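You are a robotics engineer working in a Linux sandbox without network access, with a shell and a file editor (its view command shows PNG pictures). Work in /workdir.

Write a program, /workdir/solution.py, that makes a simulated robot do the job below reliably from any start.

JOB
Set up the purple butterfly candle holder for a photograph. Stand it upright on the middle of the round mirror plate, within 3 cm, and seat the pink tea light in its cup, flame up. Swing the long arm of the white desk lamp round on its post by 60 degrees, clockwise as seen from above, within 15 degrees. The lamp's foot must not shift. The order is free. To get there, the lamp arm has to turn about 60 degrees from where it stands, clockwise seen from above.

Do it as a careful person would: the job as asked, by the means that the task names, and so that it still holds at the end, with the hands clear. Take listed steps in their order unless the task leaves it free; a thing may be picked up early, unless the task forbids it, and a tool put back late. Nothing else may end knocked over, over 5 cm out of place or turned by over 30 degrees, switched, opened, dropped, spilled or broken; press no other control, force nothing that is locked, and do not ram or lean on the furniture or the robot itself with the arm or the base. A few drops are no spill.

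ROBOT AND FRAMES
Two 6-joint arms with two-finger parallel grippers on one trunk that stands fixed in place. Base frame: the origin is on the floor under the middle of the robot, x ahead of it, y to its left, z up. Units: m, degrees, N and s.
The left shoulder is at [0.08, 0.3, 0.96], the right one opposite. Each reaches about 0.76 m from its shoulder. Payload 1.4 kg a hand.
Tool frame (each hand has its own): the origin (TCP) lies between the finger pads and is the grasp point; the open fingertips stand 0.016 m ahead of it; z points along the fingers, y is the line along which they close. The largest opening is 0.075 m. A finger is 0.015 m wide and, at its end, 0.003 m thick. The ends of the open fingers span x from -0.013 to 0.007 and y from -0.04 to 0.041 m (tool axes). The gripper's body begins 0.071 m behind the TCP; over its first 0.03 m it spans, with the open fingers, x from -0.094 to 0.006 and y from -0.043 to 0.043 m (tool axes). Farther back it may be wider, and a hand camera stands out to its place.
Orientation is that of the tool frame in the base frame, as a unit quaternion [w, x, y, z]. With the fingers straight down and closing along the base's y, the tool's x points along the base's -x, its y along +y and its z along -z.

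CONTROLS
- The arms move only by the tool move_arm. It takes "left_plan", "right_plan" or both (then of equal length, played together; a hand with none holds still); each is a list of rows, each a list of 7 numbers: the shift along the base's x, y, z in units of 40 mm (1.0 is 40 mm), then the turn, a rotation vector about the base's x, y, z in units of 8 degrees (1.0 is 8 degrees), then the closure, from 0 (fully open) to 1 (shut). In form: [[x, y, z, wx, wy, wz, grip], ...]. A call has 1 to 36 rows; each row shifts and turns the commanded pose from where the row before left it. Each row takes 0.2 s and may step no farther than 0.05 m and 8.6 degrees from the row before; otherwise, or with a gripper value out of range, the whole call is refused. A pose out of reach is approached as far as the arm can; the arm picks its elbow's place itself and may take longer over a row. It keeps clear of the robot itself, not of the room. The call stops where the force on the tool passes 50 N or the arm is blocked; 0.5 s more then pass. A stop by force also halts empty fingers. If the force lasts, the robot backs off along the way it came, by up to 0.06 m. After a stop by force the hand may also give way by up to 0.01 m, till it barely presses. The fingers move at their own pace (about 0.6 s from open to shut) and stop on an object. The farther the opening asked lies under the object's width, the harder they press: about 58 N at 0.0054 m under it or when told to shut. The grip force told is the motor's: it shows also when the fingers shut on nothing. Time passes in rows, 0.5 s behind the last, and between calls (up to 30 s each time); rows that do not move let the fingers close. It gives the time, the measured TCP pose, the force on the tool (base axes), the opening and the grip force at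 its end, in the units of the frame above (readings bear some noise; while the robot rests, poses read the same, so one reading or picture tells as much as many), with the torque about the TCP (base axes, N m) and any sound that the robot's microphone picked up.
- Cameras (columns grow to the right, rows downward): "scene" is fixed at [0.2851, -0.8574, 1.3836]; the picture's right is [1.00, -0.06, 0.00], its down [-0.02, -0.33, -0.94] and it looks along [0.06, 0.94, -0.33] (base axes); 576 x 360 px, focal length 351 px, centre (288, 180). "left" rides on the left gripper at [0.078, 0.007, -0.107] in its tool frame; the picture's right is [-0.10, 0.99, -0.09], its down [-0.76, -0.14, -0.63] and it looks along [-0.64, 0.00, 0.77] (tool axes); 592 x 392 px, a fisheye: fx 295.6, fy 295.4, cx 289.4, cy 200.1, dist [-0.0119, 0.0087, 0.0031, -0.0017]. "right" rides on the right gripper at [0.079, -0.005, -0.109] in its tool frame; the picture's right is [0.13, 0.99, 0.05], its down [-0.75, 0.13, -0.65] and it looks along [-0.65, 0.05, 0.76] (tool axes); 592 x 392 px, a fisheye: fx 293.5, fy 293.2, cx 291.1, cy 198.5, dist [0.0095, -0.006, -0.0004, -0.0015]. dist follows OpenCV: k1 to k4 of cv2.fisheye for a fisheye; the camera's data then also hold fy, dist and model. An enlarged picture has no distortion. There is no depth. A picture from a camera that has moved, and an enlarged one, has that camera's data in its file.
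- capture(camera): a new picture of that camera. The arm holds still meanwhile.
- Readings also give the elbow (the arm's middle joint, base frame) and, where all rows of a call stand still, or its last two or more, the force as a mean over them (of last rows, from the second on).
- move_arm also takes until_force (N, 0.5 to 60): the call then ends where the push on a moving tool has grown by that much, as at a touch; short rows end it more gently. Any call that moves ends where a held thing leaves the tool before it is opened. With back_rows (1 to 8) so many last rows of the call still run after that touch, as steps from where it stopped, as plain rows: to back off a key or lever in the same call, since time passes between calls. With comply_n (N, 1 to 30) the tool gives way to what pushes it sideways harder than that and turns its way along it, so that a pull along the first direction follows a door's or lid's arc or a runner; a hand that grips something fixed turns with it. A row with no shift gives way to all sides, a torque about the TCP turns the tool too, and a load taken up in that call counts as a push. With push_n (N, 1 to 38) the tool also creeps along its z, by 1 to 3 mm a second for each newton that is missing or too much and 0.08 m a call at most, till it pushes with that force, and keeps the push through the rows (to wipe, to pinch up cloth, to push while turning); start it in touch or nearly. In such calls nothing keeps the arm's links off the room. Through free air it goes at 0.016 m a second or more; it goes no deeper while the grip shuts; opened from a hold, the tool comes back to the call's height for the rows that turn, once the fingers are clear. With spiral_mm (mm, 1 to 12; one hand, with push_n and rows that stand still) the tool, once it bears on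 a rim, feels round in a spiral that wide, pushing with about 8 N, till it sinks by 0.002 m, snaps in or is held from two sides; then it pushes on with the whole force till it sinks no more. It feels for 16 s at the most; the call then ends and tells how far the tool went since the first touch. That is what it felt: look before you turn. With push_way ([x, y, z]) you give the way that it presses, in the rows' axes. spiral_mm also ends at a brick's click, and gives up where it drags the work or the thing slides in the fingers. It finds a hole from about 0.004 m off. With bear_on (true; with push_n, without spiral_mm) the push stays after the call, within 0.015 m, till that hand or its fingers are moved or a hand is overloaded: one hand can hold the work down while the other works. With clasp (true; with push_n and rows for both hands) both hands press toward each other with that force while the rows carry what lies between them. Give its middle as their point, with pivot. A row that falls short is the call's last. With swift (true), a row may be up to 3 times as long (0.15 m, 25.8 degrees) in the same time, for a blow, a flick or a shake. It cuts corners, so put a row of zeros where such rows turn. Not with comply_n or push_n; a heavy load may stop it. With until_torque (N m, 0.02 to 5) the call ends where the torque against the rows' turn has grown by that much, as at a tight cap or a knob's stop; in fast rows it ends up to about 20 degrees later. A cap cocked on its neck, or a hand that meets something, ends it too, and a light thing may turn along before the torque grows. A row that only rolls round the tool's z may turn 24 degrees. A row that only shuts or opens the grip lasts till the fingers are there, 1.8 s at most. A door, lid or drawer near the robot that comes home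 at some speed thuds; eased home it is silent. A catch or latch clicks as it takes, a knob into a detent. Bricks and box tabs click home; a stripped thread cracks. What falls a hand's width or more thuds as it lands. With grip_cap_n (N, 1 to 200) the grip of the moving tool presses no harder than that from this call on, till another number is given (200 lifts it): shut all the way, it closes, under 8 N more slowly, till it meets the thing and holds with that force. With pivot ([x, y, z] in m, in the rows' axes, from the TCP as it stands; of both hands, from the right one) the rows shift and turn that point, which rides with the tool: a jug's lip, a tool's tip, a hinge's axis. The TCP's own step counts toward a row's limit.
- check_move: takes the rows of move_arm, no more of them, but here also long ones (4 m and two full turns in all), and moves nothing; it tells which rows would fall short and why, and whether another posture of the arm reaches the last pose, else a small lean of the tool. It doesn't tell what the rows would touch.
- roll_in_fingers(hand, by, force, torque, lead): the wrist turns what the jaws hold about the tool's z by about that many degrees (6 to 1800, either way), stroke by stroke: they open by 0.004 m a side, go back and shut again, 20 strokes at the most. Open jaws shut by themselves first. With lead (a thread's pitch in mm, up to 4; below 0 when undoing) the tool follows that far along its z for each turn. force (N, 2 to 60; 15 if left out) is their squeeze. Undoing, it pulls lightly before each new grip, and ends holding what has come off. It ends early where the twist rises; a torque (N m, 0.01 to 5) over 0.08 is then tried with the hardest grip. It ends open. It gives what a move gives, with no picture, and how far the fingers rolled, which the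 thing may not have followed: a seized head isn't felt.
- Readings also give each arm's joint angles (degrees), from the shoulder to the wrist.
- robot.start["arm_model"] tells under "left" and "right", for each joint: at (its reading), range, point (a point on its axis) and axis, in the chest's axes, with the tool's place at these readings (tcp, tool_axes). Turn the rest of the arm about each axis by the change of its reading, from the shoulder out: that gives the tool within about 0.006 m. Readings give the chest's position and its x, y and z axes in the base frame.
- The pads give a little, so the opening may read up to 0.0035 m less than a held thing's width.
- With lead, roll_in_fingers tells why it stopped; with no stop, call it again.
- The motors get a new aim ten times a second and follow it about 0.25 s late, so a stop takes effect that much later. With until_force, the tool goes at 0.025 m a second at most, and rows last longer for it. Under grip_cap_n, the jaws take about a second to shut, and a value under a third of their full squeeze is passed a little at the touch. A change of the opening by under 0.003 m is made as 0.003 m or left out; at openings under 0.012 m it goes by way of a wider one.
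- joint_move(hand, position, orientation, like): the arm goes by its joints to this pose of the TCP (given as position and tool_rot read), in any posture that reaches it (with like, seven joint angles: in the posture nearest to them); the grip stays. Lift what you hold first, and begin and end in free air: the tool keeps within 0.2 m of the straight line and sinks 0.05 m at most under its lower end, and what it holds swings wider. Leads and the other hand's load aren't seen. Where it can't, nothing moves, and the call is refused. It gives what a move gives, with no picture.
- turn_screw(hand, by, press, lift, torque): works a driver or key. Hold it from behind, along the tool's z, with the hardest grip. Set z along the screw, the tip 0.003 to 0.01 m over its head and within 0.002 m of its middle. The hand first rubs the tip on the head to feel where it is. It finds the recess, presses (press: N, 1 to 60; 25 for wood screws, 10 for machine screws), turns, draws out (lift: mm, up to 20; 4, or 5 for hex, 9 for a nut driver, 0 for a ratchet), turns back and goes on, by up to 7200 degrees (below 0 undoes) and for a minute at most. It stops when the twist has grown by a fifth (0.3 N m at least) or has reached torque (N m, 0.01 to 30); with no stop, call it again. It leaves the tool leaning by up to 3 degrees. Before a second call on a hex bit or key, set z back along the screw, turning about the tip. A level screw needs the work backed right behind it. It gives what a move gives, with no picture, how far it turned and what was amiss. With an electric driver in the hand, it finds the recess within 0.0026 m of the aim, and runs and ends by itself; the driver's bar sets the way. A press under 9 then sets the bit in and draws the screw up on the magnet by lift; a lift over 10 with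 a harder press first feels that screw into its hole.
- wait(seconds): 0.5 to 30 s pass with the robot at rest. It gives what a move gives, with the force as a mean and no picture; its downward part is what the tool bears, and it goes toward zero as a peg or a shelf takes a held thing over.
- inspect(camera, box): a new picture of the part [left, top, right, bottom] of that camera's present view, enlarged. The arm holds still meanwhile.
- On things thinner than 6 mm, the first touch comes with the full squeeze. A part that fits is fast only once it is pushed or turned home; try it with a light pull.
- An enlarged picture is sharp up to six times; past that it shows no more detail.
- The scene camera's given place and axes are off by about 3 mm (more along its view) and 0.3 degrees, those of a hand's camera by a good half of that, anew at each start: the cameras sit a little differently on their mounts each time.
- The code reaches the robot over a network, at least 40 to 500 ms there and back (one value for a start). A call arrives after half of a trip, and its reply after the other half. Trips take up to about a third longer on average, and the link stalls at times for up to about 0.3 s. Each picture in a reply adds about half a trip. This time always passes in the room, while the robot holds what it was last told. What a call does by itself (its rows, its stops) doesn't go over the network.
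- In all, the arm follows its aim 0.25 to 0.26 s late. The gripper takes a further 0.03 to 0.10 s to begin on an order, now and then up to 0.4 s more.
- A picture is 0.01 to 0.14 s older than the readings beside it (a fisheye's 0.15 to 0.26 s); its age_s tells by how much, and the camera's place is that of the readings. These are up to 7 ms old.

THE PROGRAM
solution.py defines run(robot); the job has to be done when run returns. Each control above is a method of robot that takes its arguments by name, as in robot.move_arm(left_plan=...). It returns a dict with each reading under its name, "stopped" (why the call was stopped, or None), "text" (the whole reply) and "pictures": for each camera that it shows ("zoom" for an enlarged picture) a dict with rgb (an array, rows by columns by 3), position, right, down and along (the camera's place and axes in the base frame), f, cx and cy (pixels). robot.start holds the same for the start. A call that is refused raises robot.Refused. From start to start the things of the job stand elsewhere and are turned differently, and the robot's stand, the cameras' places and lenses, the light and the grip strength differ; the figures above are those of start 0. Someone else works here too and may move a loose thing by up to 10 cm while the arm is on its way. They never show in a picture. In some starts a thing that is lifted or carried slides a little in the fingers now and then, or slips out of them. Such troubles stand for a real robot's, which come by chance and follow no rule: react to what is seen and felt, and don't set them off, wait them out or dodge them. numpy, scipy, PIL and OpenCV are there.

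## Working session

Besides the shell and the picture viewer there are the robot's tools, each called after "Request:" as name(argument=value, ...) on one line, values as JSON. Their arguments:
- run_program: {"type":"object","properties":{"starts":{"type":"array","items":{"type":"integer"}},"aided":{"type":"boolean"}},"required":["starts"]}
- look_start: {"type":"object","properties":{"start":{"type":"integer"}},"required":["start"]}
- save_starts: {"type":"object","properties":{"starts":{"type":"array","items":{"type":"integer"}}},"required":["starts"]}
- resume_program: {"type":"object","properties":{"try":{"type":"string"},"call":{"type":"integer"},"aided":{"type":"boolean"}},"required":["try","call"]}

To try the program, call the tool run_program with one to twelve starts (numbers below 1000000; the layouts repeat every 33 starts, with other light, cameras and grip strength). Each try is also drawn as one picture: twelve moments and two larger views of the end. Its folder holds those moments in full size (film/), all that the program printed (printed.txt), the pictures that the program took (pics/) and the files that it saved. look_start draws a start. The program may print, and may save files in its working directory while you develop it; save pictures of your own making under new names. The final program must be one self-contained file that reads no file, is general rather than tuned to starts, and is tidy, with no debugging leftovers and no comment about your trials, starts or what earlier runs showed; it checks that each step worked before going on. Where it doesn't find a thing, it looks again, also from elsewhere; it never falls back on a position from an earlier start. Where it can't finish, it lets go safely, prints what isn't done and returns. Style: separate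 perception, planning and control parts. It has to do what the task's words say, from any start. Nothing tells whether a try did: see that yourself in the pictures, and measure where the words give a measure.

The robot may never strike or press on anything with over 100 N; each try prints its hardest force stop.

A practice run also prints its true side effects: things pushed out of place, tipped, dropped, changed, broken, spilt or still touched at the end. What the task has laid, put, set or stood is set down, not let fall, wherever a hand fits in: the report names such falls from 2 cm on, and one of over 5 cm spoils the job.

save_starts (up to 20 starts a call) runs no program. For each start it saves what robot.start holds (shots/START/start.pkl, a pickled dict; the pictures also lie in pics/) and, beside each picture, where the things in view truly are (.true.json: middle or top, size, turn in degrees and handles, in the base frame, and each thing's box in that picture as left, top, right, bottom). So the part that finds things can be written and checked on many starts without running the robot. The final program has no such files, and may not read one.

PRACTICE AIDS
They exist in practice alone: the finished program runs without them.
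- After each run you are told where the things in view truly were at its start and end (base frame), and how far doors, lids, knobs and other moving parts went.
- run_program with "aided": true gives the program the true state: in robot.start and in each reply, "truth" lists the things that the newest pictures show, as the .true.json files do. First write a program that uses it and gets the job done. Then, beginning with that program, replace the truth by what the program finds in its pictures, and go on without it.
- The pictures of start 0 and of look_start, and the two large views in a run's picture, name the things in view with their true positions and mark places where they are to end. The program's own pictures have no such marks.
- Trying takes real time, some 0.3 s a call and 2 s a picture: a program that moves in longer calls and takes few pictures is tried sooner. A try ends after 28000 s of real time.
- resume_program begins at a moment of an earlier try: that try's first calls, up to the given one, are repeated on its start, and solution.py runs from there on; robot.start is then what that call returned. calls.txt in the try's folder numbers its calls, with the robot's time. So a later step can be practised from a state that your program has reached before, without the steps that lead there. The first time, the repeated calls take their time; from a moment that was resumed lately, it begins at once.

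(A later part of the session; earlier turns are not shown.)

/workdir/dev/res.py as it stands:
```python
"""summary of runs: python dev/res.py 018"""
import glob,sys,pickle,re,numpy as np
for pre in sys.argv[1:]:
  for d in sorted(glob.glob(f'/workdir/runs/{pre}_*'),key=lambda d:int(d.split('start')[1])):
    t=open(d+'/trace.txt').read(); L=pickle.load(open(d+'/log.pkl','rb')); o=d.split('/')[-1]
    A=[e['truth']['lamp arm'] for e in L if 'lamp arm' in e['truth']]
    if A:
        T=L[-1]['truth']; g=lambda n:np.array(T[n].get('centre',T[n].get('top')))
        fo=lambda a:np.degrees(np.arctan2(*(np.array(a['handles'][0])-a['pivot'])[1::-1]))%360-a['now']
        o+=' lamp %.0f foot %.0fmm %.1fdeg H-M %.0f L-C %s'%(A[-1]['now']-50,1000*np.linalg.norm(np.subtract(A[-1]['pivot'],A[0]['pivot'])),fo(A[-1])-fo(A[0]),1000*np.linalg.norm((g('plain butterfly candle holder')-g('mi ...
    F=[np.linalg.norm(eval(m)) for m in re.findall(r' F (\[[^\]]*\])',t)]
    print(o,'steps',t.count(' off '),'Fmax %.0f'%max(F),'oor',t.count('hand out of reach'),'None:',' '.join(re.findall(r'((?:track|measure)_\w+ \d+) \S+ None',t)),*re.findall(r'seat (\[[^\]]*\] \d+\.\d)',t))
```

Request:
run_program(starts=[1,3,7,2,15,27,29,30,32,21], aided=true)

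```text
start 1: the program ran to its end; ended at 218 s after 148 calls; force stops 0; side effects: none; picture: runs/019_start1/film.png
truly, at the start (base frame, m): plain butterfly candle holder middle [0.374, -0.095, 0.818], turned -76.0 degrees; mirror candle plate top [0.334, 0.031, 0.767], turned -31.0 degrees; pink battery tea light middle [0.372, 0.256, 0.783], turned 102.0 degrees; plain holder cup top [0.382, -0.093, 0.768], turned -68.0 degrees; lamp arm middle [0.69, -0.082, 1.176], turned to 50.0 degrees (shut -60.0, open 60.0); hot glue stick middle [0.431, 0.352, 0.769], turned 118.0 degrees; hot glue stick middle [0.468, 0.165, 0.877], turned 5.0 degrees; glue gun switch middle [0.488, 0.166, 0.897], slid to 0.0 (shut 0.0, open 0.007); glue gun trigger middle [0.508, 0.168, 0.842], slid to -0.0 (shut 0.0, open 0.008); cordless glue gun middle [0.526, 0.169, 0.83], turned 5.0 degrees; hot glue stick middle [0.503, 0.405, 0.768], turned 120.0 degrees; silicone glue mat middle [0.52, 0.205, 0.765], turned -93.0 degrees; glue gun charger cord middle [0.638, -0.158, 0.773]; mirror candle plate middle [0.334, 0.031, 0.766], turned -31.0 degrees; hot glue stick middle [0.445, -0.02, 0.77], turned -73.0 degrees; hot glue stick middle [0.457, -0.019, 0.77], turned -73.0 degrees
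truly, at the end (base frame, m): plain butterfly candle holder middle [0.332, 0.032, 0.821], turned -90.0 degrees; mirror candle plate top [0.334, 0.031, 0.767], turned -31.0 degrees; pink battery tea light middle [0.34, 0.033, 0.79], turned 40.0 degrees; plain holder cup top [0.34, 0.032, 0.771], turned -82.0 degrees; lamp arm middle [0.665, 0.143, 1.176], turned to -10.8 degrees (shut -60.0, open 60.0); hot glue stick middle [0.431, 0.352, 0.769], turned 118.0 degrees; hot glue stick middle [0.468, 0.165, 0.877], turned 5.0 degrees; glue gun switch middle [0.488, 0.166, 0.897], slid to 0.0 (shut 0.0, open 0.007); glue gun trigger middle [0.508, 0.168, 0.842], slid to -0.0 (shut 0.0, open 0.008); hot glue stick middle [0.503, 0.405, 0.768], turned 120.0 degrees; cordless glue gun middle [0.526, 0.169, 0.83], turned 5.0 degrees; silicone glue mat middle [0.52, 0.205, 0.765], turned -93.0 degrees; mirror candle plate middle [0.334, 0.031, 0.766], turned -31.0 degrees; hot glue stick middle [0.445, -0.02, 0.77], turned -73.0 degrees; jewelled butterfly candle holder middle [0.545, 0.556, 0.783], turned 151.0 degrees
truly, parts that move: lamp arm turns from -60 (shut) to 60 (open) degrees: 50 at the start, -10.8 to 50 on the way, -10.8 at the end; glue gun switch slides from 0 (shut) to 7 (open) mm: 0 at the start, 0 to 0 on the way, 0 at the end; glue gun trigger slides from 0 (shut) to 8 (open) mm: -0 at the start, -0 to -0 on the way, -0 at the end
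Not done: set()

start 3: the program ran to its end; ended at 157 s after 101 calls; force stops 0; side effects: none; picture: runs/019_start3/film.png
truly, at the start (base frame, m): plain butterfly candle holder middle [0.46, 0.102, 0.815], turned -58.0 degrees; mirror candle plate top [0.29, 0.302, 0.764], turned -119.0 degrees; pink battery tea light middle [0.212, 0.389, 0.78], turned -99.0 degrees; plain holder cup top [0.467, 0.107, 0.765], turned -50.0 degrees; lamp arm middle [0.666, 0.385, 1.173], turned to 50.0 degrees (shut -60.0, open 60.0); hot glue stick middle [0.426, 0.268, 0.767], turned -61.0 degrees; glue stick tray middle [0.437, 0.274, 0.77], turned -61.0 degrees; hot glue stick middle [0.438, 0.272, 0.767], turned -61.0 degrees; hot glue stick middle [0.45, 0.276, 0.767], turned -61.0 degrees; hot glue stick middle [0.391, 0.463, 0.874], turned 67.0 degrees; mirror candle plate middle [0.29, 0.302, 0.763], turned -119.0 degrees; glue gun charger middle [0.532, 0.293, 0.772], turned -37.0 degrees; glue gun switch middle [0.399, 0.482, 0.894], slid to 0.0 (shut 0.0, open 0.007); cordless glue gun middle [0.414, 0.517, 0.827], turned 67.0 degrees; silicone glue mat middle [0.379, 0.527, 0.762], turned -31.0 degrees; glue gun charger cord middle [0.667, 0.268, 0.77]
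truly, at the end (base frame, m): plain butterfly candle holder middle [0.287, 0.3, 0.818], turned 1.0 degrees; mirror candle plate top [0.29, 0.301, 0.764], turned -119.0 degrees; pink battery tea light middle [0.286, 0.309, 0.787], turned 2.0 degrees; plain holder cup top [0.287, 0.308, 0.768], turned 9.0 degrees; lamp arm middle [0.506, 0.545, 1.173], turned to -10.8 degrees (shut -60.0, open 60.0); hot glue stick middle [0.391, 0.463, 0.874], turned 67.0 degrees; mirror candle plate middle [0.29, 0.301, 0.763], turned -119.0 degrees; cordless glue gun middle [0.414, 0.517, 0.827], turned 67.0 degrees; hot glue stick middle [0.426, 0.268, 0.767], turned -61.0 degrees; glue stick tray middle [0.437, 0.274, 0.77], turned -61.0 degrees; hot glue stick middle [0.438, 0.272, 0.767], turned -61.0 degrees; hot glue stick middle [0.45, 0.276, 0.767], turned -61.0 degrees; silicone glue mat middle [0.379, 0.527, 0.762], turned -31.0 degrees; hot glue stick middle [0.209, 0.586, 0.765], turned 168.0 degrees; glue gun charger middle [0.532, 0.293, 0.772], turned -37.0 degrees; hot glue stick middle [0.234, 0.644, 0.765], turned 125.0 degrees
truly, parts that move: lamp arm turns from -60 (shut) to 60 (open) degrees: 50 at the start, -10.8 to 50 on the way, -10.8 at the end; glue gun switch slides from 0 (shut) to 7 (open) mm: 0 at the start, 0 to 0 on the way, 0 at the end; glue gun trigger slides from 0 (shut) to 8 (open) mm: -0 at the start, -0 to -0 on the way, -0 at the end
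Not done: set()

start 7: the program ran to its end; ended at 314 s after 177 calls; force stops 0; side effects: none; picture: runs/019_start7/film.png
truly, at the start (base frame, m): plain butterfly candle holder middle [0.263, -0.187, 0.814], turned -88.0 degrees; mirror candle plate top [0.348, -0.01, 0.764], turned -134.0 degrees; pink battery tea light middle [0.345, 0.21, 0.779], turned 34.0 degrees; plain holder cup top [0.271, -0.187, 0.765], turned -80.0 degrees; lamp arm middle [0.698, -0.17, 1.173], turned to 50.0 degrees (shut -60.0, open 60.0); hot glue stick middle [0.513, 0.279, 0.765], turned 150.0 degrees; hot glue stick middle [0.526, 0.315, 0.764], turned 130.0 degrees; glue gun charger middle [0.542, -0.145, 0.771], turned -41.0 degrees; hot glue stick middle [0.473, -0.086, 0.766], turned -108.0 degrees; hot glue stick middle [0.467, -0.083, 0.766], turned -108.0 degrees; hot glue stick middle [0.453, -0.076, 0.766], turned -109.0 degrees; glue stick tray middle [0.466, -0.078, 0.769], turned -113.0 degrees; glue gun charger cord middle [0.642, -0.24, 0.77]; hot glue stick middle [0.569, 0.09, 0.874], turned 28.0 degrees; glue gun switch middle [0.587, 0.099, 0.894], slid to 0.0 (shut 0.0, open 0.007); silicone glue mat middle [0.6, 0.147, 0.762], turned -69.0 degrees
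truly, at the end (base frame, m): plain butterfly candle holder middle [0.338, -0.005, 0.817], turned -29.0 degrees; mirror candle plate top [0.348, -0.01, 0.764], turned -134.0 degrees; pink battery tea light middle [0.343, 0.002, 0.786], turned 97.0 degrees; plain holder cup top [0.342, 0.002, 0.768], turned -21.0 degrees; lamp arm middle [0.7, 0.065, 1.173], turned to -13.4 degrees (shut -60.0, open 60.0); hot glue stick middle [0.513, 0.279, 0.765], turned 150.0 degrees; hot glue stick middle [0.526, 0.315, 0.764], turned 130.0 degrees; hot glue stick middle [0.453, -0.076, 0.766], turned -109.0 degrees; hot glue stick middle [0.467, -0.083, 0.766], turned -108.0 degrees; hot glue stick middle [0.473, -0.086, 0.766], turned -108.0 degrees; glue stick tray middle [0.466, -0.078, 0.769], turned -113.0 degrees; mirror candle plate middle [0.348, -0.01, 0.762], turned -134.0 degrees; glue gun charger middle [0.542, -0.145, 0.771], turned -41.0 degrees; hot glue stick middle [0.569, 0.09, 0.874], turned 28.0 degrees; glue gun switch middle [0.587, 0.099, 0.894], slid to 0.0 (shut 0.0, open 0.007)
truly, parts that move: lamp arm turns from -60 (shut) to 60 (open) degrees: 50 at the start, -13.4 to 50 on the way, -13.4 at the end; glue gun switch slides from 0 (shut) to 7 (open) mm: 0 at the start, 0 to 0 on the way, 0 at the end; glue gun trigger slides from 0 (shut) to 8 (open) mm: -0 at the start, -0 to -0 on the way, -0 at the end; spray paint button slides from 0 (shut) to 2 (open) mm: -0 at the start, -0 to -0 on the way, -0 at the end
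Setback: the light isn't found.
Setback: the light isn't found.
Setback: the light isn't found.
Not done: {'light'}

start 2: the program ran to its end; ended at 282 s after 142 calls; force stops 0; side effects: none; picture: runs/019_start2/film.png
truly, at the start (base frame, m): plain butterfly candle holder middle [0.356, -0.243, 0.815], turned -99.0 degrees; mirror candle plate top [0.388, 0.13, 0.764], turned 161.0 degrees; pink battery tea light middle [0.437, 0.251, 0.78], turned -93.0 degrees; plain holder cup top [0.364, -0.245, 0.765], turned -91.0 degrees; lamp arm middle [0.749, -0.121, 1.173], turned to 50.0 degrees (shut -60.0, open 60.0); mirror candle plate middle [0.388, 0.13, 0.763], turned 161.0 degrees; hot glue stick middle [0.577, 0.316, 0.766], turned 116.0 degrees; hot glue stick middle [0.612, 0.146, 0.874], turned 19.0 degrees; glue gun switch middle [0.631, 0.153, 0.894], slid to 0.0 (shut 0.0, open 0.007); hot glue stick middle [0.65, 0.312, 0.766], turned 82.0 degrees; cordless glue gun middle [0.667, 0.165, 0.827], turned 19.0 degrees; glue gun trigger middle [0.649, 0.159, 0.839], slid to -0.0 (shut 0.0, open 0.008); silicone glue mat middle [0.652, 0.198, 0.762], turned -79.0 degrees; hot glue stick middle [0.495, 0.008, 0.767], turned -136.0 degrees; hot glue stick middle [0.508, -0.011, 0.767], turned -136.0 degrees; hot glue stick middle [0.501, -0.001, 0.767], turned -136.0 degrees
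truly, at the end (base frame, m): plain butterfly candle holder middle [0.383, 0.134, 0.818], turned -57.0 degrees; mirror candle plate top [0.388, 0.13, 0.764], turned 161.0 degrees; pink battery tea light middle [0.39, 0.138, 0.787], turned -53.0 degrees; plain holder cup top [0.389, 0.138, 0.768], turned -49.0 degrees; lamp arm middle [0.72, -0.003, 1.173], turned to 18.5 degrees (shut -60.0, open 60.0); mirror candle plate middle [0.388, 0.13, 0.763], turned 161.0 degrees; hot glue stick middle [0.577, 0.316, 0.766], turned 116.0 degrees; hot glue stick middle [0.612, 0.146, 0.874], turned 19.0 degrees
truly, parts that move: lamp arm turns from -60 (shut) to 60 (open) degrees: 50 at the start, 18.5 to 50 on the way, 18.5 at the end; glue gun switch slides from 0 (shut) to 7 (open) mm: 0 at the start, 0 to 0 on the way, 0 at the end; glue gun trigger slides from 0 (shut) to 8 (open) mm: -0 at the start, -0 to -0 on the way, -0 at the end; spray bottle trigger turns from 0 (shut) to 20 (open) degrees: -0 at the start, -0 to -0 on the way, -0 at the end; spray paint button slides from 0 (shut) to 2 (open) mm: -0 at the start, -0 to -0 on the way, -0 at the end
Setback: the lamp's head is out of reach.
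Setback: the lamp's head isn't where it was.
Not done: set()

start 15: the program ran to its end; ended at 207 s after 121 calls; force stops 0; side effects: none; picture: runs/019_start15/film.png
truly, at the start (base frame, m): plain butterfly candle holder middle [0.361, -0.212, 0.812], turned -84.0 degrees; mirror candle plate top [0.311, -0.039, 0.761], turned -62.0 degrees; pink battery tea light middle [0.365, 0.292, 0.777], turned -147.0 degrees; plain holder cup top [0.369, -0.211, 0.762], turned -76.0 degrees; lamp arm middle [0.683, -0.049, 1.17], turned to 50.0 degrees (shut -60.0, open 60.0); hot glue stick middle [0.394, 0.371, 0.762], turned 165.0 degrees; hot glue stick middle [0.481, 0.189, 0.871], turned 10.0 degrees; glue gun switch middle [0.501, 0.193, 0.891], slid to 0.0 (shut 0.0, open 0.007); glue gun trigger middle [0.52, 0.196, 0.836], slid to -0.0 (shut 0.0, open 0.008); cordless glue gun middle [0.538, 0.2, 0.824], turned 10.0 degrees; hot glue stick middle [0.479, 0.394, 0.762], turned 120.0 degrees; silicone glue mat middle [0.528, 0.235, 0.759], turned -87.0 degrees; mirror candle plate middle [0.311, -0.039, 0.76], turned -62.0 degrees; glue stick tray middle [0.403, 0.018, 0.768], turned -79.0 degrees; hot glue stick middle [0.402, 0.016, 0.764], turned -79.0 degrees; hot glue stick middle [0.414, 0.016, 0.764], turned -79.0 degrees
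truly, at the end (base frame, m): plain butterfly candle holder middle [0.309, -0.039, 0.815], turned -76.0 degrees; mirror candle plate top [0.311, -0.039, 0.761], turned -62.0 degrees; pink battery tea light middle [0.317, -0.038, 0.784], turned -145.0 degrees; plain holder cup top [0.316, -0.037, 0.765], turned -68.0 degrees; lamp arm middle [0.646, 0.174, 1.17], turned to -10.6 degrees (shut -60.0, open 60.0); hot glue stick middle [0.394, 0.371, 0.762], turned 165.0 degrees; hot glue stick middle [0.481, 0.189, 0.871], turned 10.0 degrees; glue gun switch middle [0.501, 0.193, 0.891], slid to 0.0 (shut 0.0, open 0.007); hot glue stick middle [0.479, 0.394, 0.762], turned 120.0 degrees; glue gun trigger middle [0.52, 0.196, 0.836], slid to -0.0 (shut 0.0, open 0.008); cordless glue gun middle [0.538, 0.2, 0.824], turned 10.0 degrees; silicone glue mat middle [0.528, 0.235, 0.759], turned -87.0 degrees; mirror candle plate middle [0.311, -0.039, 0.76], turned -62.0 degrees; jewelled butterfly candle holder middle [0.493, 0.574, 0.777], turned 160.0 degrees; hot glue stick middle [0.391, 0.016, 0.764], turned -79.0 degrees; glue stick tray middle [0.403, 0.018, 0.768], turned -79.0 degrees
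truly, parts that move: lamp arm turns from -60 (shut) to 60 (open) degrees: 50 at the start, -10.6 to 50 on the way, -10.6 at the end; glue gun switch slides from 0 (shut) to 7 (open) mm: 0 at the start, 0 to 0 on the way, 0 at the end; glue gun trigger slides from 0 (shut) to 8 (open) mm: -0 at the start, -0 to -0 on the way, -0 at the end
Not done: set()

start 27: the program ran to its end; ended at 359 s after 229 calls; force stops 0; side effects: none; picture: runs/019_start27/film.png
truly, at the start (base frame, m): plain butterfly candle holder middle [0.232, -0.182, 0.805], turned -103.0 degrees; mirror candle plate top [0.275, 0.014, 0.754], turned 27.0 degrees; pink battery tea light middle [0.416, 0.138, 0.77], turned 3.0 degrees; plain holder cup top [0.24, -0.184, 0.755], turned -95.0 degrees; lamp arm middle [0.677, -0.179, 1.163], turned to 50.0 degrees (shut -60.0, open 60.0); hot glue stick middle [0.508, 0.317, 0.755], turned 119.0 degrees; hot glue stick middle [0.489, 0.23, 0.756], turned 110.0 degrees; hot glue stick middle [0.418, -0.094, 0.757], turned -128.0 degrees; hot glue stick middle [0.409, -0.085, 0.757], turned -128.0 degrees; glue stick tray middle [0.411, -0.084, 0.76], turned -128.0 degrees; hot glue stick middle [0.4, -0.075, 0.757], turned -128.0 degrees; glue gun charger cord middle [0.623, -0.246, 0.76]; hot glue stick middle [0.563, 0.09, 0.864], turned 37.0 degrees; glue gun switch middle [0.579, 0.102, 0.884], slid to 0.0 (shut 0.0, open 0.007); silicone glue mat middle [0.585, 0.152, 0.752], turned -61.0 degrees; cordless glue gun middle [0.61, 0.125, 0.817], turned 37.0 degrees
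truly, at the end (base frame, m): plain butterfly candle holder middle [0.27, 0.01, 0.808], turned -92.0 degrees; mirror candle plate top [0.273, 0.011, 0.754], turned 25.0 degrees; pink battery tea light middle [0.277, 0.01, 0.777], turned -43.0 degrees; plain holder cup top [0.278, 0.01, 0.758], turned -84.0 degrees; lamp arm middle [0.671, 0.04, 1.163], turned to -8.5 degrees (shut -60.0, open 60.0); hot glue stick middle [0.508, 0.317, 0.755], turned 119.0 degrees; hot glue stick middle [0.489, 0.23, 0.756], turned 110.0 degrees; hot glue stick middle [0.418, -0.094, 0.757], turned -128.0 degrees; hot glue stick middle [0.409, -0.085, 0.757], turned -128.0 degrees; glue stick tray middle [0.411, -0.084, 0.76], turned -128.0 degrees; hot glue stick middle [0.4, -0.075, 0.757], turned -128.0 degrees; mirror candle plate middle [0.273, 0.011, 0.753], turned 25.0 degrees; glue gun switch middle [0.579, 0.102, 0.884], slid to 0.0 (shut 0.0, open 0.007); hot glue stick middle [0.563, 0.09, 0.864], turned 37.0 degrees
truly, parts that move: lamp arm turns from -60 (shut) to 60 (open) degrees: 50 at the start, -8.5 to 50 on the way, -8.5 at the end; glue gun switch slides from 0 (shut) to 7 (open) mm: 0 at the start, 0 to 0 on the way, 0 at the end; glue gun trigger slides from 0 (shut) to 8 (open) mm: -0 at the start, -0 to -0 on the way, -0 at the end
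Setback: the lamp's head is out of reach.
Setback: the light isn't found.
Setback: the light isn't found.
Setback: the light isn't found.
Not done: {'light'}

start 29: the program ran to its end; ended at 334 s after 177 calls; force stops 0; side effects: none; picture: runs/019_start29/film.png
truly, at the start (base frame, m): plain butterfly candle holder middle [0.49, -0.262, 0.817], turned -109.0 degrees; mirror candle plate top [0.361, 0.065, 0.766], turned -14.0 degrees; pink battery tea light middle [0.295, 0.237, 0.782], turned -77.0 degrees; plain holder cup top [0.497, -0.265, 0.767], turned -101.0 degrees; lamp arm middle [0.748, -0.15, 1.175], turned to 50.0 degrees (shut -60.0, open 60.0); hot glue stick middle [0.506, 0.268, 0.767], turned 72.0 degrees; hot glue stick middle [0.52, 0.169, 0.876], turned -32.0 degrees; hot glue stick middle [0.552, 0.303, 0.767], turned 89.0 degrees; glue gun switch middle [0.537, 0.158, 0.896], slid to 0.0 (shut 0.0, open 0.007); cordless glue gun middle [0.569, 0.138, 0.828], turned -32.0 degrees; glue gun trigger middle [0.553, 0.148, 0.841], slid to -0.0 (shut 0.0, open 0.008); silicone glue mat middle [0.585, 0.17, 0.764], turned -130.0 degrees; mirror candle plate middle [0.361, 0.065, 0.765], turned -14.0 degrees; hot glue stick middle [0.508, -0.068, 0.768], turned -87.0 degrees; hot glue stick middle [0.521, -0.069, 0.768], turned -87.0 degrees; glue stick tray middle [0.521, -0.067, 0.771], turned -87.0 degrees
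truly, at the end (base frame, m): plain butterfly candle holder middle [0.363, 0.064, 0.82], turned 14.0 degrees; mirror candle plate top [0.361, 0.065, 0.766], turned -14.0 degrees; pink battery tea light middle [0.362, 0.072, 0.789], turned -3.0 degrees; plain holder cup top [0.361, 0.072, 0.77], turned 22.0 degrees; lamp arm middle [0.732, 0.074, 1.175], turned to -10.2 degrees (shut -60.0, open 60.0); hot glue stick middle [0.52, 0.169, 0.876], turned -32.0 degrees; hot glue stick middle [0.506, 0.268, 0.767], turned 72.0 degrees; glue gun switch middle [0.537, 0.158, 0.896], slid to 0.0 (shut 0.0, open 0.007); mirror candle plate middle [0.361, 0.065, 0.765], turned -14.0 degrees; hot glue stick middle [0.552, 0.303, 0.767], turned 89.0 degrees; cordless glue gun middle [0.569, 0.138, 0.828], turned -32.0 degrees; glue gun trigger middle [0.553, 0.148, 0.841], slid to -0.0 (shut 0.0, open 0.008); hot glue stick middle [0.508, -0.068, 0.768], turned -87.0 degrees
truly, parts that move: lamp arm turns from -60 (shut) to 60 (open) degrees: 50 at the start, -10.2 to 50 on the way, -10.2 at the end; glue gun switch slides from 0 (shut) to 7 (open) mm: 0 at the start, 0 to 0 on the way, 0 at the end; glue gun trigger slides from 0 (shut) to 8 (open) mm: -0 at the start, -0 to -0 on the way, -0 at the end; spray paint button slides from 0 (shut) to 2 (open) mm: -0 at the start, -0 to -0 on the way, -0 at the end
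Setback: the light isn't found.
Setback: the light isn't found.
Setback: the light isn't found.
Not done: {'light'}

start 30: the program ran to its end; ended at 366 s after 212 calls; force stops 2, the hardest at 162 N; side effects: none; picture: runs/019_start30/film.png
truly, at the start (base frame, m): plain butterfly candle holder middle [0.41, -0.247, 0.823], turned -79.0 degrees; mirror candle plate top [0.382, 0.08, 0.773], turned -91.0 degrees; pink battery tea light middle [0.317, 0.243, 0.788], turned -62.0 degrees; plain holder cup top [0.418, -0.246, 0.774], turned -71.0 degrees; lamp arm middle [0.712, -0.124, 1.181], turned to 50.0 degrees (shut -60.0, open 60.0); hot glue stick middle [0.511, 0.308, 0.774], turned 158.0 degrees; hot glue stick middle [0.569, 0.344, 0.773], turned 173.0 degrees; hot glue stick middle [0.547, 0.126, 0.882], turned -1.0 degrees; glue gun switch middle [0.567, 0.126, 0.903], slid to 0.0 (shut 0.0, open 0.007); mirror candle plate middle [0.382, 0.08, 0.771], turned -91.0 degrees; cordless glue gun middle [0.605, 0.125, 0.835], turned -1.0 degrees; glue gun trigger middle [0.586, 0.126, 0.847], slid to -0.0 (shut 0.0, open 0.008); hot glue stick middle [0.487, -0.083, 0.775], turned -91.0 degrees; hot glue stick middle [0.498, -0.085, 0.775], turned -91.0 degrees; glue stick tray middle [0.499, -0.083, 0.778], turned -91.0 degrees; hot glue stick middle [0.51, -0.087, 0.775], turned -91.0 degrees
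truly, at the end (base frame, m): plain butterfly candle holder middle [0.296, -0.183, 0.823], turned -136.0 degrees; mirror candle plate top [0.382, 0.08, 0.773], turned -91.0 degrees; pink battery tea light middle [0.301, -0.189, 0.792], turned -103.0 degrees; plain holder cup top [0.302, -0.189, 0.774], turned -128.0 degrees; lamp arm middle [0.714, 0.102, 1.181], turned to -8.0 degrees (shut -60.0, open 60.0); hot glue stick middle [0.511, 0.308, 0.774], turned 158.0 degrees; mirror candle plate middle [0.382, 0.08, 0.771], turned -91.0 degrees; hot glue stick middle [0.547, 0.126, 0.882], turned -1.0 degrees; hot glue stick middle [0.569, 0.344, 0.773], turned 173.0 degrees; hot glue stick middle [0.487, -0.083, 0.775], turned -91.0 degrees; hot glue stick middle [0.498, -0.085, 0.775], turned -91.0 degrees; glue stick tray middle [0.499, -0.083, 0.778], turned -91.0 degrees; cordless glue gun middle [0.605, 0.125, 0.835], turned -1.0 degrees; glue gun trigger middle [0.586, 0.126, 0.847], slid to -0.0 (shut 0.0, open 0.008); hot glue stick middle [0.51, -0.087, 0.775], turned -91.0 degrees
truly, parts that move: lamp arm turns from -60 (shut) to 60 (open) degrees: 50 at the start, -8 to 50 on the way, -8 at the end; glue gun switch slides from 0 (shut) to 7 (open) mm: 0 at the start, 0 to 0 on the way, 0 at the end; glue gun trigger slides from 0 (shut) to 8 (open) mm: -0 at the start, -0 to -0 on the way, -0 at the end
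Setback: the fingers missed the holder.
Setback: the fingers missed the holder.
Setback: the right arm stopped: stopped in row 2 (right hand): the force on the tool passed its limit at 57 N (the readings are from after the stop); the commanded pose is now the measured one.
Setback: the right arm stopped: stopped in row 5 (right hand): the force on the tool passed its limit at 162 N (the readings are from after the stop); the commanded pose is now the measured one.
Not done: {'holder'}

start 32: the program ran to its end; ended at 196 s after 104 calls; force stops 0; side effects: none; picture: runs/019_start32/film.png
truly, at the start (base frame, m): plain butterfly candle holder middle [0.248, -0.172, 0.809], turned -102.0 degrees; mirror candle plate top [0.32, -0.01, 0.759], turned -93.0 degrees; pink battery tea light middle [0.369, 0.156, 0.774], turned 7.0 degrees; plain holder cup top [0.255, -0.174, 0.76], turned -94.0 degrees; lamp arm middle [0.682, -0.067, 1.168], turned to 50.0 degrees (shut -60.0, open 60.0); hot glue stick middle [0.467, 0.169, 0.869], turned 26.0 degrees; hot glue stick middle [0.429, 0.388, 0.759], turned 173.0 degrees; glue gun trigger middle [0.502, 0.187, 0.834], slid to -0.0 (shut 0.0, open 0.008); cordless glue gun middle [0.519, 0.195, 0.821], turned 26.0 degrees; hot glue stick middle [0.441, 0.403, 0.759], turned 173.0 degrees; silicone glue mat middle [0.5, 0.226, 0.757], turned -72.0 degrees; hot glue stick middle [0.463, -0.031, 0.761], turned -98.0 degrees; hot glue stick middle [0.452, -0.027, 0.761], turned -98.0 degrees; hot glue stick middle [0.44, -0.024, 0.761], turned -98.0 degrees; glue stick tray middle [0.453, -0.025, 0.764], turned -98.0 degrees; glue gun charger cord middle [0.634, -0.14, 0.765]
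truly, at the end (base frame, m): plain butterfly candle holder middle [0.319, -0.015, 0.812], turned -61.0 degrees; mirror candle plate top [0.32, -0.01, 0.759], turned -93.0 degrees; pink battery tea light middle [0.325, -0.012, 0.781], turned 162.0 degrees; plain holder cup top [0.326, -0.012, 0.763], turned -53.0 degrees; lamp arm middle [0.651, 0.157, 1.168], turned to -10.8 degrees (shut -60.0, open 60.0); hot glue stick middle [0.467, 0.169, 0.869], turned 26.0 degrees; glue gun switch middle [0.485, 0.178, 0.889], slid to 0.0 (shut 0.0, open 0.007); hot glue stick middle [0.429, 0.388, 0.759], turned 173.0 degrees; hot glue stick middle [0.441, 0.403, 0.759], turned 173.0 degrees; glue gun trigger middle [0.502, 0.187, 0.834], slid to -0.0 (shut 0.0, open 0.008); cordless glue gun middle [0.519, 0.195, 0.821], turned 26.0 degrees; silicone glue mat middle [0.5, 0.226, 0.757], turned -72.0 degrees; mirror candle plate middle [0.32, -0.01, 0.757], turned -93.0 degrees; jewelled butterfly candle holder middle [0.504, 0.571, 0.774], turned 135.0 degrees; hot glue stick middle [0.44, -0.024, 0.761], turned -98.0 degrees
truly, parts that move: lamp arm turns from -60 (shut) to 60 (open) degrees: 50 at the start, -10.8 to 50 on the way, -10.8 at the end; glue gun trigger slides from 0 (shut) to 8 (open) mm: -0 at the start, -0 to -0 on the way, -0 at the end; glue gun switch slides from 0 (shut) to 7 (open) mm: 0 at the start, 0 to 0 on the way, 0 at the end
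Not done: set()

start 21: the program ran to its end; ended at 199 s after 119 calls; force stops 0; side effects: none; picture: runs/019_start21/film.png
truly, at the start (base frame, m): plain butterfly candle holder middle [0.362, -0.256, 0.814], turned -104.0 degrees; mirror candle plate top [0.332, -0.015, 0.764], turned 116.0 degrees; pink battery tea light middle [0.375, 0.322, 0.779], turned 33.0 degrees; plain holder cup top [0.37, -0.257, 0.765], turned -96.0 degrees; lamp arm middle [0.718, -0.093, 1.173], turned to 50.0 degrees (shut -60.0, open 60.0); hot glue stick middle [0.493, 0.38, 0.764], turned -176.0 degrees; hot glue stick middle [0.533, 0.305, 0.766], turned 88.0 degrees; hot glue stick middle [0.515, 0.124, 0.874], turned 21.0 degrees; glue gun switch middle [0.534, 0.132, 0.894], slid to 0.0 (shut 0.0, open 0.007); glue gun trigger middle [0.552, 0.139, 0.839], slid to -0.0 (shut 0.0, open 0.008); cordless glue gun middle [0.569, 0.145, 0.826], turned 21.0 degrees; silicone glue mat middle [0.553, 0.178, 0.762], turned -76.0 degrees; hot glue stick middle [0.463, -0.067, 0.766], turned -76.0 degrees; hot glue stick middle [0.475, -0.066, 0.766], turned -76.0 degrees; glue stick tray middle [0.475, -0.064, 0.77], turned -76.0 degrees; hot glue stick middle [0.486, -0.065, 0.766], turned -76.0 degrees
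truly, at the end (base frame, m): plain butterfly candle holder middle [0.319, -0.027, 0.817], turned -83.0 degrees; mirror candle plate top [0.332, -0.015, 0.764], turned 116.0 degrees; pink battery tea light middle [0.327, -0.026, 0.786], turned 37.0 degrees; plain holder cup top [0.327, -0.026, 0.768], turned -75.0 degrees; lamp arm middle [0.688, 0.132, 1.173], turned to -11.0 degrees (shut -60.0, open 60.0); hot glue stick middle [0.493, 0.38, 0.764], turned -176.0 degrees; hot glue stick middle [0.515, 0.124, 0.874], turned 21.0 degrees; hot glue stick middle [0.533, 0.305, 0.766], turned 88.0 degrees; mirror candle plate middle [0.332, -0.015, 0.762], turned 116.0 degrees; hot glue stick middle [0.463, -0.067, 0.766], turned -76.0 degrees; glue gun trigger middle [0.552, 0.139, 0.839], slid to -0.0 (shut 0.0, open 0.008); cordless glue gun middle [0.569, 0.145, 0.826], turned 21.0 degrees; hot glue stick middle [0.475, -0.066, 0.766], turned -76.0 degrees; glue stick tray middle [0.475, -0.064, 0.77], turned -76.0 degrees; hot glue stick middle [0.486, -0.065, 0.766], turned -76.0 degrees; silicone glue mat middle [0.553, 0.178, 0.762], turned -76.0 degrees
truly, parts that move: lamp arm turns from -60 (shut) to 60 (open) degrees: 50 at the start, -11 to 50 on the way, -11 at the end; glue gun switch slides from 0 (shut) to 7 (open) mm: 0 at the start, 0 to 0 on the way, 0 at the end; glue gun trigger slides from 0 (shut) to 8 (open) mm: -0 at the start, -0 to -0 on the way, -0 at the end
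Not done: set()
```

```bash
cd /workdir && python dev/res.py 019 && cat dev/tr.py && python dev/tr.py 019_start30 | cut -c1-220 | head -150
```

```text
019_start1 lamp -61 foot 0mm 0.2deg H-M 2 L-C [ 0.  1. 19.] steps 14 Fmax 9 oor 0 None: track_light 22 [-1.5  0.2 -0.1] 0.7 [ 0.3  0.8 -0.1] 0.4
019_start2 lamp -32 foot 0mm 0.1deg H-M 6 L-C [ 1.  0. 19.] steps 9 Fmax 10 oor 0 None: track_lamp 10 track_light 26 track_light 41 [ 0.4 -0.   0.5] 0.6
019_start3 lamp -61 foot 0mm 0.1deg H-M 3 L-C [-1.  1. 19.] steps 10 Fmax 12 oor 0 None: track_light 19 [-0.9  0.8 -1.6] 1.1
019_start7 lamp -63 foot 0mm -0.1deg H-M 11 L-C [ 1.  0. 18.] steps 14 Fmax 11 oor 0 None: track_light 24 [-5.6 -8.6 18.2] 2.2
019_start15 lamp -61 foot 0mm 0.1deg H-M 2 L-C [ 1. -1. 19.] steps 14 Fmax 14 oor 0 None: track_light 24 [ 1.   0.2 -0.6] 1.1
019_start21 lamp -61 foot 0mm -0.1deg H-M 18 L-C [ 0.  0. 18.] steps 12 Fmax 9 oor 0 None: track_light 24 [-0.7 -0.8 -0.5] 1.1
019_start27 lamp -58 foot 0mm -0.1deg H-M 3 L-C [-1.  0. 19.] steps 36 Fmax 8 oor 0 None: track_light 26 [-6.   1.3  9.9] 5.5
019_start29 lamp -60 foot 0mm 0.1deg H-M 2 L-C [ 1.  0. 19.] steps 14 Fmax 14 oor 1 None: track_light 24 [  3.1   4.2 -10.7] 1.9
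019_start30 lamp -58 foot 2mm -1.9deg H-M 277 L-C [-1.  0. 18.] steps 13 Fmax 44 oor 0 None:  [-1.6  0.2  0.9] 0.6
019_start32 lamp -61 foot 0mm 0.1deg H-M 5 L-C [-1.  0. 18.] steps 8 Fmax 11 oor 0 None: track_light 22 [ 0.2  0.1 -0.2] 3.0
"""compact trace: python dev/tr.py run [from_clock] [to_clock]  (with true changes of the things)"""
import sys,re,pickle,numpy as np
run='/workdir/runs/'+sys.argv[1]; a=float(sys.argv[2]) if len(sys.argv)>2 else 0; b=float(sys.argv[3]) if len(sys.argv)>3 else 1e9
L=pickle.load(open(run+'/log.pkl','rb')); last={}
N={'plain butterfly candle holder':'H','pink battery tea light':'L','mirror candle plate':'M','cordless glue gun':'G'}
for l in open(run+'/trace.txt'):
    try: t=float(l[:5])
    except: continue
    l=re.sub(r'(stand_holder|seat_light|swing_lamp|__enter__|__exit__|close_view|measure)>','',l.rstrip()); l=l.replace('>follow','').replace('>enlarge','')
    l=re.sub(r'\s+',' ',l).replace('[ ','[').replace(' ]',']'); l=re.sub(r"\{'camera': '(.)[a-z]*'[^}]*\}",r'\1',l)
    m=re.search(r'pic (\d+)',l)
    if m:
        for n,k in N.items():
            T=L[int(m.group(1))]['truth'].get(n)
            if not T: continue
            c=np.array(T.get('centre',T.get('top')))*1000
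            if k not in last or np.abs(c-last[k]).max()>2.5: l+=' TRUE %s %s y%s t%s'%(k,c.astype(int),T['yaw']+90*(k=='H'),T.get('tilt')); last[k]=c
        if 'TRUE' not in l: continue
    l=re.sub(r' F \[([^\]]*)\]',lambda m:(' F[%s]'%m.group(1) if np.linalg.norm(eval(m.group(1)))>9 else ''),l); l=re.sub(r' w (\S+) \S+',lambda m:' w%.0f'%(1000*float(m.group(1))),l)
    if a<=t<=b: print(l[:230])
 1 #1 l follow 4 [398.3 299.5 979.9] w75
 1 #2 pic 0 l align_camera TRUE H [ 410 -247  823] y11.0 t0 TRUE L [317 243 788] y-62.0 t0 TRUE M [382  80 773] y-91.0 tNone TRUE G [605 125 835] y-1.0 t0
 1 camera_shift 0 0.1s [-0.003 -0.001 0.]
 3 #3 r follow 4 [397.4 -300.6 982.3] w75
 3 camera_shift 1 0.1s [0. 0. 0.001]
 6 #5 l survey>travel 14 [251.9 168.5 1005.5] w75
 10 #6 r survey>travel 14 [254.3 -169.2 1003.2] w75
 10 find_holder 2 0.3s [455.2 -247.8 783.8] yaw 15.1 tilt 3.2 sup 0.67 len 0.51
 10 find_light 2 0.1s [321.8 241.8 765.] yaw -0.0 tilt 0.9 sup 0.69 len 0.18
 10 find_mirror 2 0.6s [394.5 86.5 774.5] yaw -0.0 tilt 2.0 sup 1.00 len 0.34
 10 find_holder 3 0.3s [414.6 -246.3 772.1] yaw 9.0 tilt 1.5 sup 0.89 len 0.32
 10 find_light 3 0.1s [331.3 252.9 764.7] yaw 0.0 tilt 2.7 sup 0.67 len 0.17
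 10 find_mirror 3 0.7s [385.4 81.7 772.] yaw -0.0 tilt 0.7 sup 0.90 len 0.36
 10 find_glue_gun [600. 140. 770.1] yaw 3.0 tilt 0.0
 10 spot_lamp 4 0.5s [902. -4. 770.1] yaw -156.0 tilt 0.0
 10 measure_lamp 5 0.8s [905.1 -9.2 764.5] yaw -151.8 tilt 0.1 sup 0.85 len 1.74
 10 PRINT lamp missing -60.0 0.0 TRUE [-101. 489. -18.6] tilt 0
 10 plan_sweep Sweep(arm='right', base=array([0.06, -0.3 , 0.96]), lean=-90, skew=10, angle=(-37.213893633751745))
 17 #11 l push_lamp>park>travel 12 [244.2 341.7 1001.5] w75
 18 #12 r push_lamp>set_opening 3 [254.3 -169.2 1003.2] w75
 23 #13 r push_lamp>face_lamp>travel 22 [532.8 -211.5 1152.] w75
 23 track_lamp 6 1.2s [916.6 -17. 783.6] yaw -152.0 tilt 1.0 sup 0.83 len 1.14
 26 #15 r push_lamp>settle 4 [573.1 -208.1 1156.9] w75
 28 #16 r push_lamp>settle 6 [631.4 -176.5 1160.3] w75
 31 #17 r push_lamp 16 [599.4 32.1 1160.1] w75
 32 #18 r push_lamp 2 [598.7 32.1 1144.7] w75
 34 #19 r push_lamp 8 [500.2 48.9 1149.4] w75
 41 #20 r push_lamp>park>travel 31 [240.4 -340.6 1006.9] w75
 41 spot_lamp 7 0.4s [902. 2. 770.1] yaw 174.0 tilt 0.0
 41 measure_lamp 8 2.8s [903.6 -6.1 765.] yaw 173.0 tilt 0.1 sup 0.88 len 1.81
 41 PRINT lamp missing -24.823392536547516 0.0035212911462652614 TRUE [-101. 489. -18.6] tilt 0
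 41 plan_sweep Sweep(arm='left', base=array([0.06, 0.3 , 0.96]), lean=-90, skew=0, angle=(-26.846548592800424))
 44 #23 l push_lamp>set_opening 3 [244.2 341.7 1001.5] w75
 50 #24 l push_lamp>face_lamp>travel 28 [487.1 48.1 1151.6] w75
 50 track_lamp 9 1.1s [895.6 -33. 784.2] yaw 175.1 tilt 4.3 sup 0.91 len 1.26
 53 #26 l push_lamp>settle 4 [514.2 32.7 1173.5] w75
 55 #27 l push_lamp>settle 6 [579.9 26.6 1172.4] w75
 58 #28 l push_lamp 16 [624.8 165.6 1169.3] F[-8.8, 0.5, -2.9] w75
 59 #29 l push_lamp 2 [625.7 162.5 1163.5] w75
 62 #30 l push_lamp 8 [538.7 209.5 1165.7] w75
 67 #31 l push_lamp>park>travel 25 [245.4 339.8 1006.3] w75
 67 spot_lamp 10 0.6s [902. 2. 770.1] yaw 147.0 tilt 0.0
 67 measure_lamp 11 0.8s [903.7 -6.3 764.9] yaw 148.7 tilt 0.1 sup 0.85 len 1.70
 67 PRINT lamp missing -0.5188802909701735 0.00324944173863684 TRUE [-101. 489. -18.6] tilt 0
 67 plan_light left lean -2 yaws 0 -25 hover 0 cost 10.1 goal [394.2 79.9 777.1] yaw -15.0 tilt 0.0
 67 plan_light left lean 5 yaws 0 -30 hover 0 cost 14.8 goal [394.5 82. 777.1] yaw 0.0 tilt 0.0
 67 plan_light left lean 12 yaws 0 80 hover 0 cost 1.4 goal [386.5 90. 777.1] yaw 90.0 tilt 0.0
 67 plan_light left lean 12 yaws 0 75 hover 0 cost 2.4 goal [384.4 89.7 777.1] yaw 105.0 tilt 0.0
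 67 plan_holder right lean -8 yaws 9 90 hover 0 cost 10.8 goal [386.5 82. 773.1] yaw 90.0 tilt 0.0
 77 #34 r hover>travel 28 [385.1 37.6 914.5] w75
 77 find_mirror 12 1.7s [381.6 90.4 771.5] yaw -0.0 tilt 1.8 sup 0.92 len 0.37
 77 plan_light left lean 5 yaws 0 -35 hover 0 cost 9.9 goal [389.9 86.7 776.8] yaw -15.0 tilt 0.0
 77 plan_light left lean -8 yaws 0 30 hover 0 cost 17.4 goal [390.1 88.7 776.8] yaw 0.0 tilt 0.0
 77 plan_light left lean 12 yaws 0 75 hover 0 cost 2.4 goal [380.1 96.5 776.8] yaw 105.0 tilt 0.0
 77 plan_holder right lean -8 yaws 9 105 hover 0 cost 12.0 goal [382.1 88.7 772.8] yaw 105.0 tilt 0.0
 84 #36 r approach>hover>travel 19 [407.5 -241.6 917.1] w75
 84 find_holder 13 0.3s [410.6 -251. 768.4] yaw 11.3 tilt 0.9 sup 0.91 len 0.51
 84 track_holder 14 0.1s [410.6 -250.8 768.4] yaw 11.3 tilt 0.9 sup 0.95 len 0.53
 84 find_glue_gun [585. 135. 769.6] yaw -3.0 tilt 0.0
 84 plan_light left lean 5 yaws 0 -35 hover 0 cost 11.3 goal [389.9 86.7 776.8] yaw -15.0 tilt 0.0
 84 plan_light left lean -2 yaws 0 -30 hover 0 cost 23.6 goal [390.1 88.7 776.8] yaw 0.0 tilt 0.0
 84 plan_light left lean 12 yaws 0 75 hover 0 cost 2.4 goal [380.1 96.5 776.8] yaw 105.0 tilt 0.0
 84 plan_holder right lean -8 yaws 11 105 hover 0 cost 12.0 goal [382.1 88.7 772.8] yaw 105.0 tilt 0.0
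 90 #39 r approach>hover>travel 11 [401.4 -248.7 922.4] w75
 90 find_holder 15 0.3s [407.7 -250.3 769.3] yaw 10.8 tilt 0.5 sup 0.90 len 0.51
 90 track_holder 16 0.1s [407.8 -249.9 769.3] yaw 10.6 tilt 0.5 sup 0.92 len 0.53
 90 find_glue_gun [585. 130. 769.5] yaw 0.0 tilt 0.0
 92 #42 r holding>set_opening 3 [401.3 -249.1 922.4] w63
 95 #43 r holding 9 [418.1 -248.2 823.4] w63
 95 track_holder 17 0.2s [405.3 -248.3 768.4] yaw 9.2 tilt 0.2 sup 0.80 len 0.51
 97 #45 r holding 7 [419.6 -257.2 811.6] F[-1.0, -0.8, 11.0] w64
 99 #46 r holding>trim>nudge 6 [414.7 -235.3 789.4] F[2.6, -2.2, 13.1] w63
 100 #47 r holding>trim>nudge 3 [414.7 -238.5 788.8] w63
 101 #48 r holding>trim>nudge 3 [413.7 -240.9 788.7] w64
 102 #49 r holding>trim>nudge 2 [410. -245.9 788.3] w63
 103 #50 r holding>trim>nudge 2 [409.6 -246.4 788.4] w63
 107 #51 r holding>set_opening 3 [409.2 -250.6 790.] w3
 108 #52 r holding>holds 1 [409.2 -250.6 790.] w3
 109 #53 r holding>holds 1 [409.2 -250.6 790.] w3
 111 #54 r holding>set_opening 3 [409.3 -250.2 790.7] w57
 113 #55 r holding 11 [385.8 -257.2 903.5] w57
 113 PRINT Setback: the fingers missed the holder. TRUE [-86. 470. -18.6] tilt 0
 116 #56 l survey>travel 12 [252.5 168.5 997.4] w75
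 120 #57 r survey>travel 13 [254.6 -168.1 1003.] w57
 120 #58 pic 18 l survey>view TRUE H [ 395 -225  823] y-16.0 t0
 120 find_holder 18 1.3s [397.2 -226.7 767.2] yaw -16.1 tilt 1.1 sup 0.82 len 0.53
 120 find_light 18 0.5s [316.2 245.1 762.8] yaw -0.0 tilt 0.8 sup 0.66 len 0.18
 120 find_mirror 18 2.0s [377.6 82.3 772.3] yaw -0.0 tilt 0.9 sup 0.99 len 0.34
 120 find_holder 19 1.7s [392.9 -223. 770.1] yaw -16.1 tilt 0.2 sup 0.91 len 0.53
 120 find_light 19 0.4s [321.1 261.1 758.2] yaw 0.0 tilt 2.3 sup 0.62 len 0.16
 120 find_mirror 19 2.0s [377.9 78.7 773.5] yaw -0.0 tilt 1.0 sup 0.88 len 0.35
 120 find_glue_gun [580. 130. 769.1] yaw -3.0 tilt 0.0
 120 spot_lamp 20 1.2s [902. -4. 769.1] yaw 147.0 tilt 0.0
 120 measure_lamp 21 2.0s [903.8 -6.8 764.7] yaw 149.6 tilt 0.1 sup 0.81 len 1.64
 120 plan_light left lean 5 yaws 0 -35 hover 0 cost 11.3 goal [387.3 79.5 776.1] yaw -15.0 tilt 0.0
 120 plan_light left lean -2 yaws 0 -30 hover 0 cost 17.9 goal [387.6 81.6 776.1] yaw 0.0 tilt 0.0
 120 plan_light left lean -8 yaws 0 25 hover 0 cost 25.5 goal [387.3 83.6 776.1] yaw 15.0 tilt 0.0
 120 plan_light left lean -8 yaws 0 20 hover 0 cost 23.4 goal [386.5 85.6 776.1] yaw 30.0 tilt 0.0
 120 plan_light left lean 5 yaws 0 75 hover 0 cost 16.9 goal [385.3 87.2 776.1] yaw 45.0 tilt 0.0
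 120 plan_light left lean 12 yaws 0 80 hover 0 cost 3.1 goal [383.6 88.5 776.1] yaw 60.0 tilt 0.0
 120 plan_light left lean 12 yaws 0 75 hover 0 cost 1.0 goal [381.7 89.3 776.1] yaw 75.0 tilt 0.0
 120 plan_light left lean 12 yaws 0 80 hover 0 cost 1.5 goal [379.6 89.6 776.1] yaw 90.0 tilt 0.0
 120 plan_light left lean 12 yaws 0 75 hover 0 cost 2.4 goal [377.5 89.3 776.1] yaw 105.0 tilt 0.0
 120 plan_holder right lean -8 yaws -16 90 hover 0 cost 8.7 goal [379.6 81.6 772.1] yaw 90.0 tilt 0.0
 130 #62 l hover>park>travel 12 [251.6 339.7 1000.2] w75
 135 #63 r hover>travel 18 [380.6 40.7 918.3] w57
 135 find_mirror 22 1.6s [377.8 86.7 770.3] yaw -0.0 tilt 0.4 sup 0.90 len 0.36
 135 plan_light left lean 5 yaws 0 -45 hover 0 cost 11.3 goal [386. 84.2 776.9] yaw -15.0 tilt 0.0
 135 plan_light left lean -2 yaws 0 -30 hover 0 cost 27.6 goal [386.3 86.2 776.9] yaw 0.0 tilt 0.0
 135 plan_light left lean -8 yaws 0 25 hover 0 cost 29.2 goal [386. 88.3 776.9] yaw 15.0 tilt 0.0
 135 plan_light left lean -8 yaws 0 10 hover 0 cost 21.8 goal [385.2 90.2 776.9] yaw 30.0 tilt 0.0
 135 plan_light left lean 12 yaws 0 75 hover 0 cost 1.1 goal [380.4 94. 776.9] yaw 75.0 tilt 0.0
 135 plan_light left lean 12 yaws 0 80 hover 0 cost 1.5 goal [378.3 94.2 776.9] yaw 90.0 tilt 0.0
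 135 plan_light left lean 12 yaws 0 75 hover 0 cost 2.5 goal [376.2 94. 776.9] yaw 105.0 tilt 0.0
 135 plan_holder right lean -8 yaws -16 90 hover 0 cost 9.9 goal [378.3 86.2 772.9] yaw 90.0 tilt 0.0
 143 #65 r approach>hover>travel 18 [389.9 -217. 916.6] w57
 143 find_holder 23 0.3s [391.6 -226.4 769.1] yaw -16.4 tilt 0.3 sup 0.92 len 0.53
 143 track_holder 24 0.2s [391.8 -226.2 769.1] yaw -16.3 tilt 0.2 sup 0.92 len 0.53
 143 find_glue_gun [580. 130. 769.2] yaw -3.0 tilt 0.0
 146 #68 r holding>set_opening 3 [389.8 -216.6 916.6] w63
 148 #69 r holding 8 [401.1 -225.6 821.] w63
 148 #70 pic 25 r holding>locate TRUE H [ 392 -224  823] y-18.0 t0
 148 track_holder 25 0.1s [388.9 -223.6 768.6] yaw -17.5 tilt 0.1 sup 0.81 len 0.50
 150 #71 r holding 7 [398.2 -233.2 812.] F[-1.6, -1.3, 12.5] w63
 152 #72 r holding>trim>nudge 5 [406.6 -209.2 787.9] F[1.6, -2.2, 12.0] w63
 153 #73 r holding>trim>nudge 4 [404.4 -214. 787.8] w63
 154 #74 r holding>trim>nudge 3 [393.6 -222. 788.3] w63
 155 #75 r holding>trim>nudge 2 [391.2 -224.7 788.6] w63
 156 #76 r holding>trim>nudge 3 [392. -224.6 789.2] w63
 160 #77 r holding>set_opening 3 [392.7 -226.8 789.7] w3
 161 #78 r holding>holds 1 [392.7 -226.8 789.7] w3
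 162 #79 r holding>holds 1 [392.7 -226.8 789.7] w3
 164 #80 r holding>set_opening 3 [392.9 -226.4 790.2] w56
 166 #81 r holding 11 [371.9 -227.8 906.1] w56
 166 PRINT Setback: the fingers missed the holder. TRUE [-84. 451. -18.6] tilt 0
 169 #82 l survey>travel 12 [256.1 166.1 999.8] w75
 172 #83 r survey>travel 11 [257.2 -165.5 1002.9] w56
 172 #84 pic 26 l survey>view TRUE H [ 395 -203  823] y-43.0 t0
 172 find_holder 26 0.4s [392.9 -202.7 769.8] yaw -43.9 tilt 0.9 sup 0.91 len 0.62
 172 find_light 26 0.1s [315.7 246.1 764.8] yaw -0.0 tilt 3.6 sup 0.75 len 0.19
 172 find_mirror 26 0.6s [375.9 82.8 772.6] yaw -0.0 tilt 0.6 sup 1.00 len 0.35
 172 find_holder 27 0.3s [391.6 -200.9 769.1] yaw -43.1 tilt 0.3 sup 0.84 len 0.42
 172 find_light 27 0.1s [318.5 260.5 758.9] yaw 0.0 tilt 0.6 sup 0.65 len 0.17
 172 find_mirror 27 1.1s [376.7 79.7 772.8] yaw 0.0 tilt 0.8 sup 0.82 len 0.33
 172 find_glue_gun [580. 130. 769.3] yaw 0.0 tilt 0.0
 172 spot_lamp 28 1.0s [902. 2. 769.3] yaw 147.0 tilt 0.0
 172 measure_lamp 29 1.3s [903.7 -6.4 764.9] yaw 148.7 tilt 0.1 sup 0.84 len 1.67
 172 plan_light left lean 5 yaws 0 -45 hover 0 cost 11.5 goal [385.7 80. 776.3] yaw -15.0 tilt 0.0
 172 plan_light left lean -2 yaws 0 -30 hover 0 cost 26.8 goal [386. 82. 776.3] yaw 0.0 tilt 0.0
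 172 plan_light left lean -8 yaws 0 25 hover 0 cost 25.0 goal [385.7 84.1 776.3] yaw 15.0 tilt 0.0Traceback (most recent call last):
  File "/workdir/dev/tr.py", line 20, in <module>
    if a<=t<=b: print(l[:230])
                ~~~~~^^^^^^^^^
BrokenPipeError: [Errno 32] Broken pipe
```

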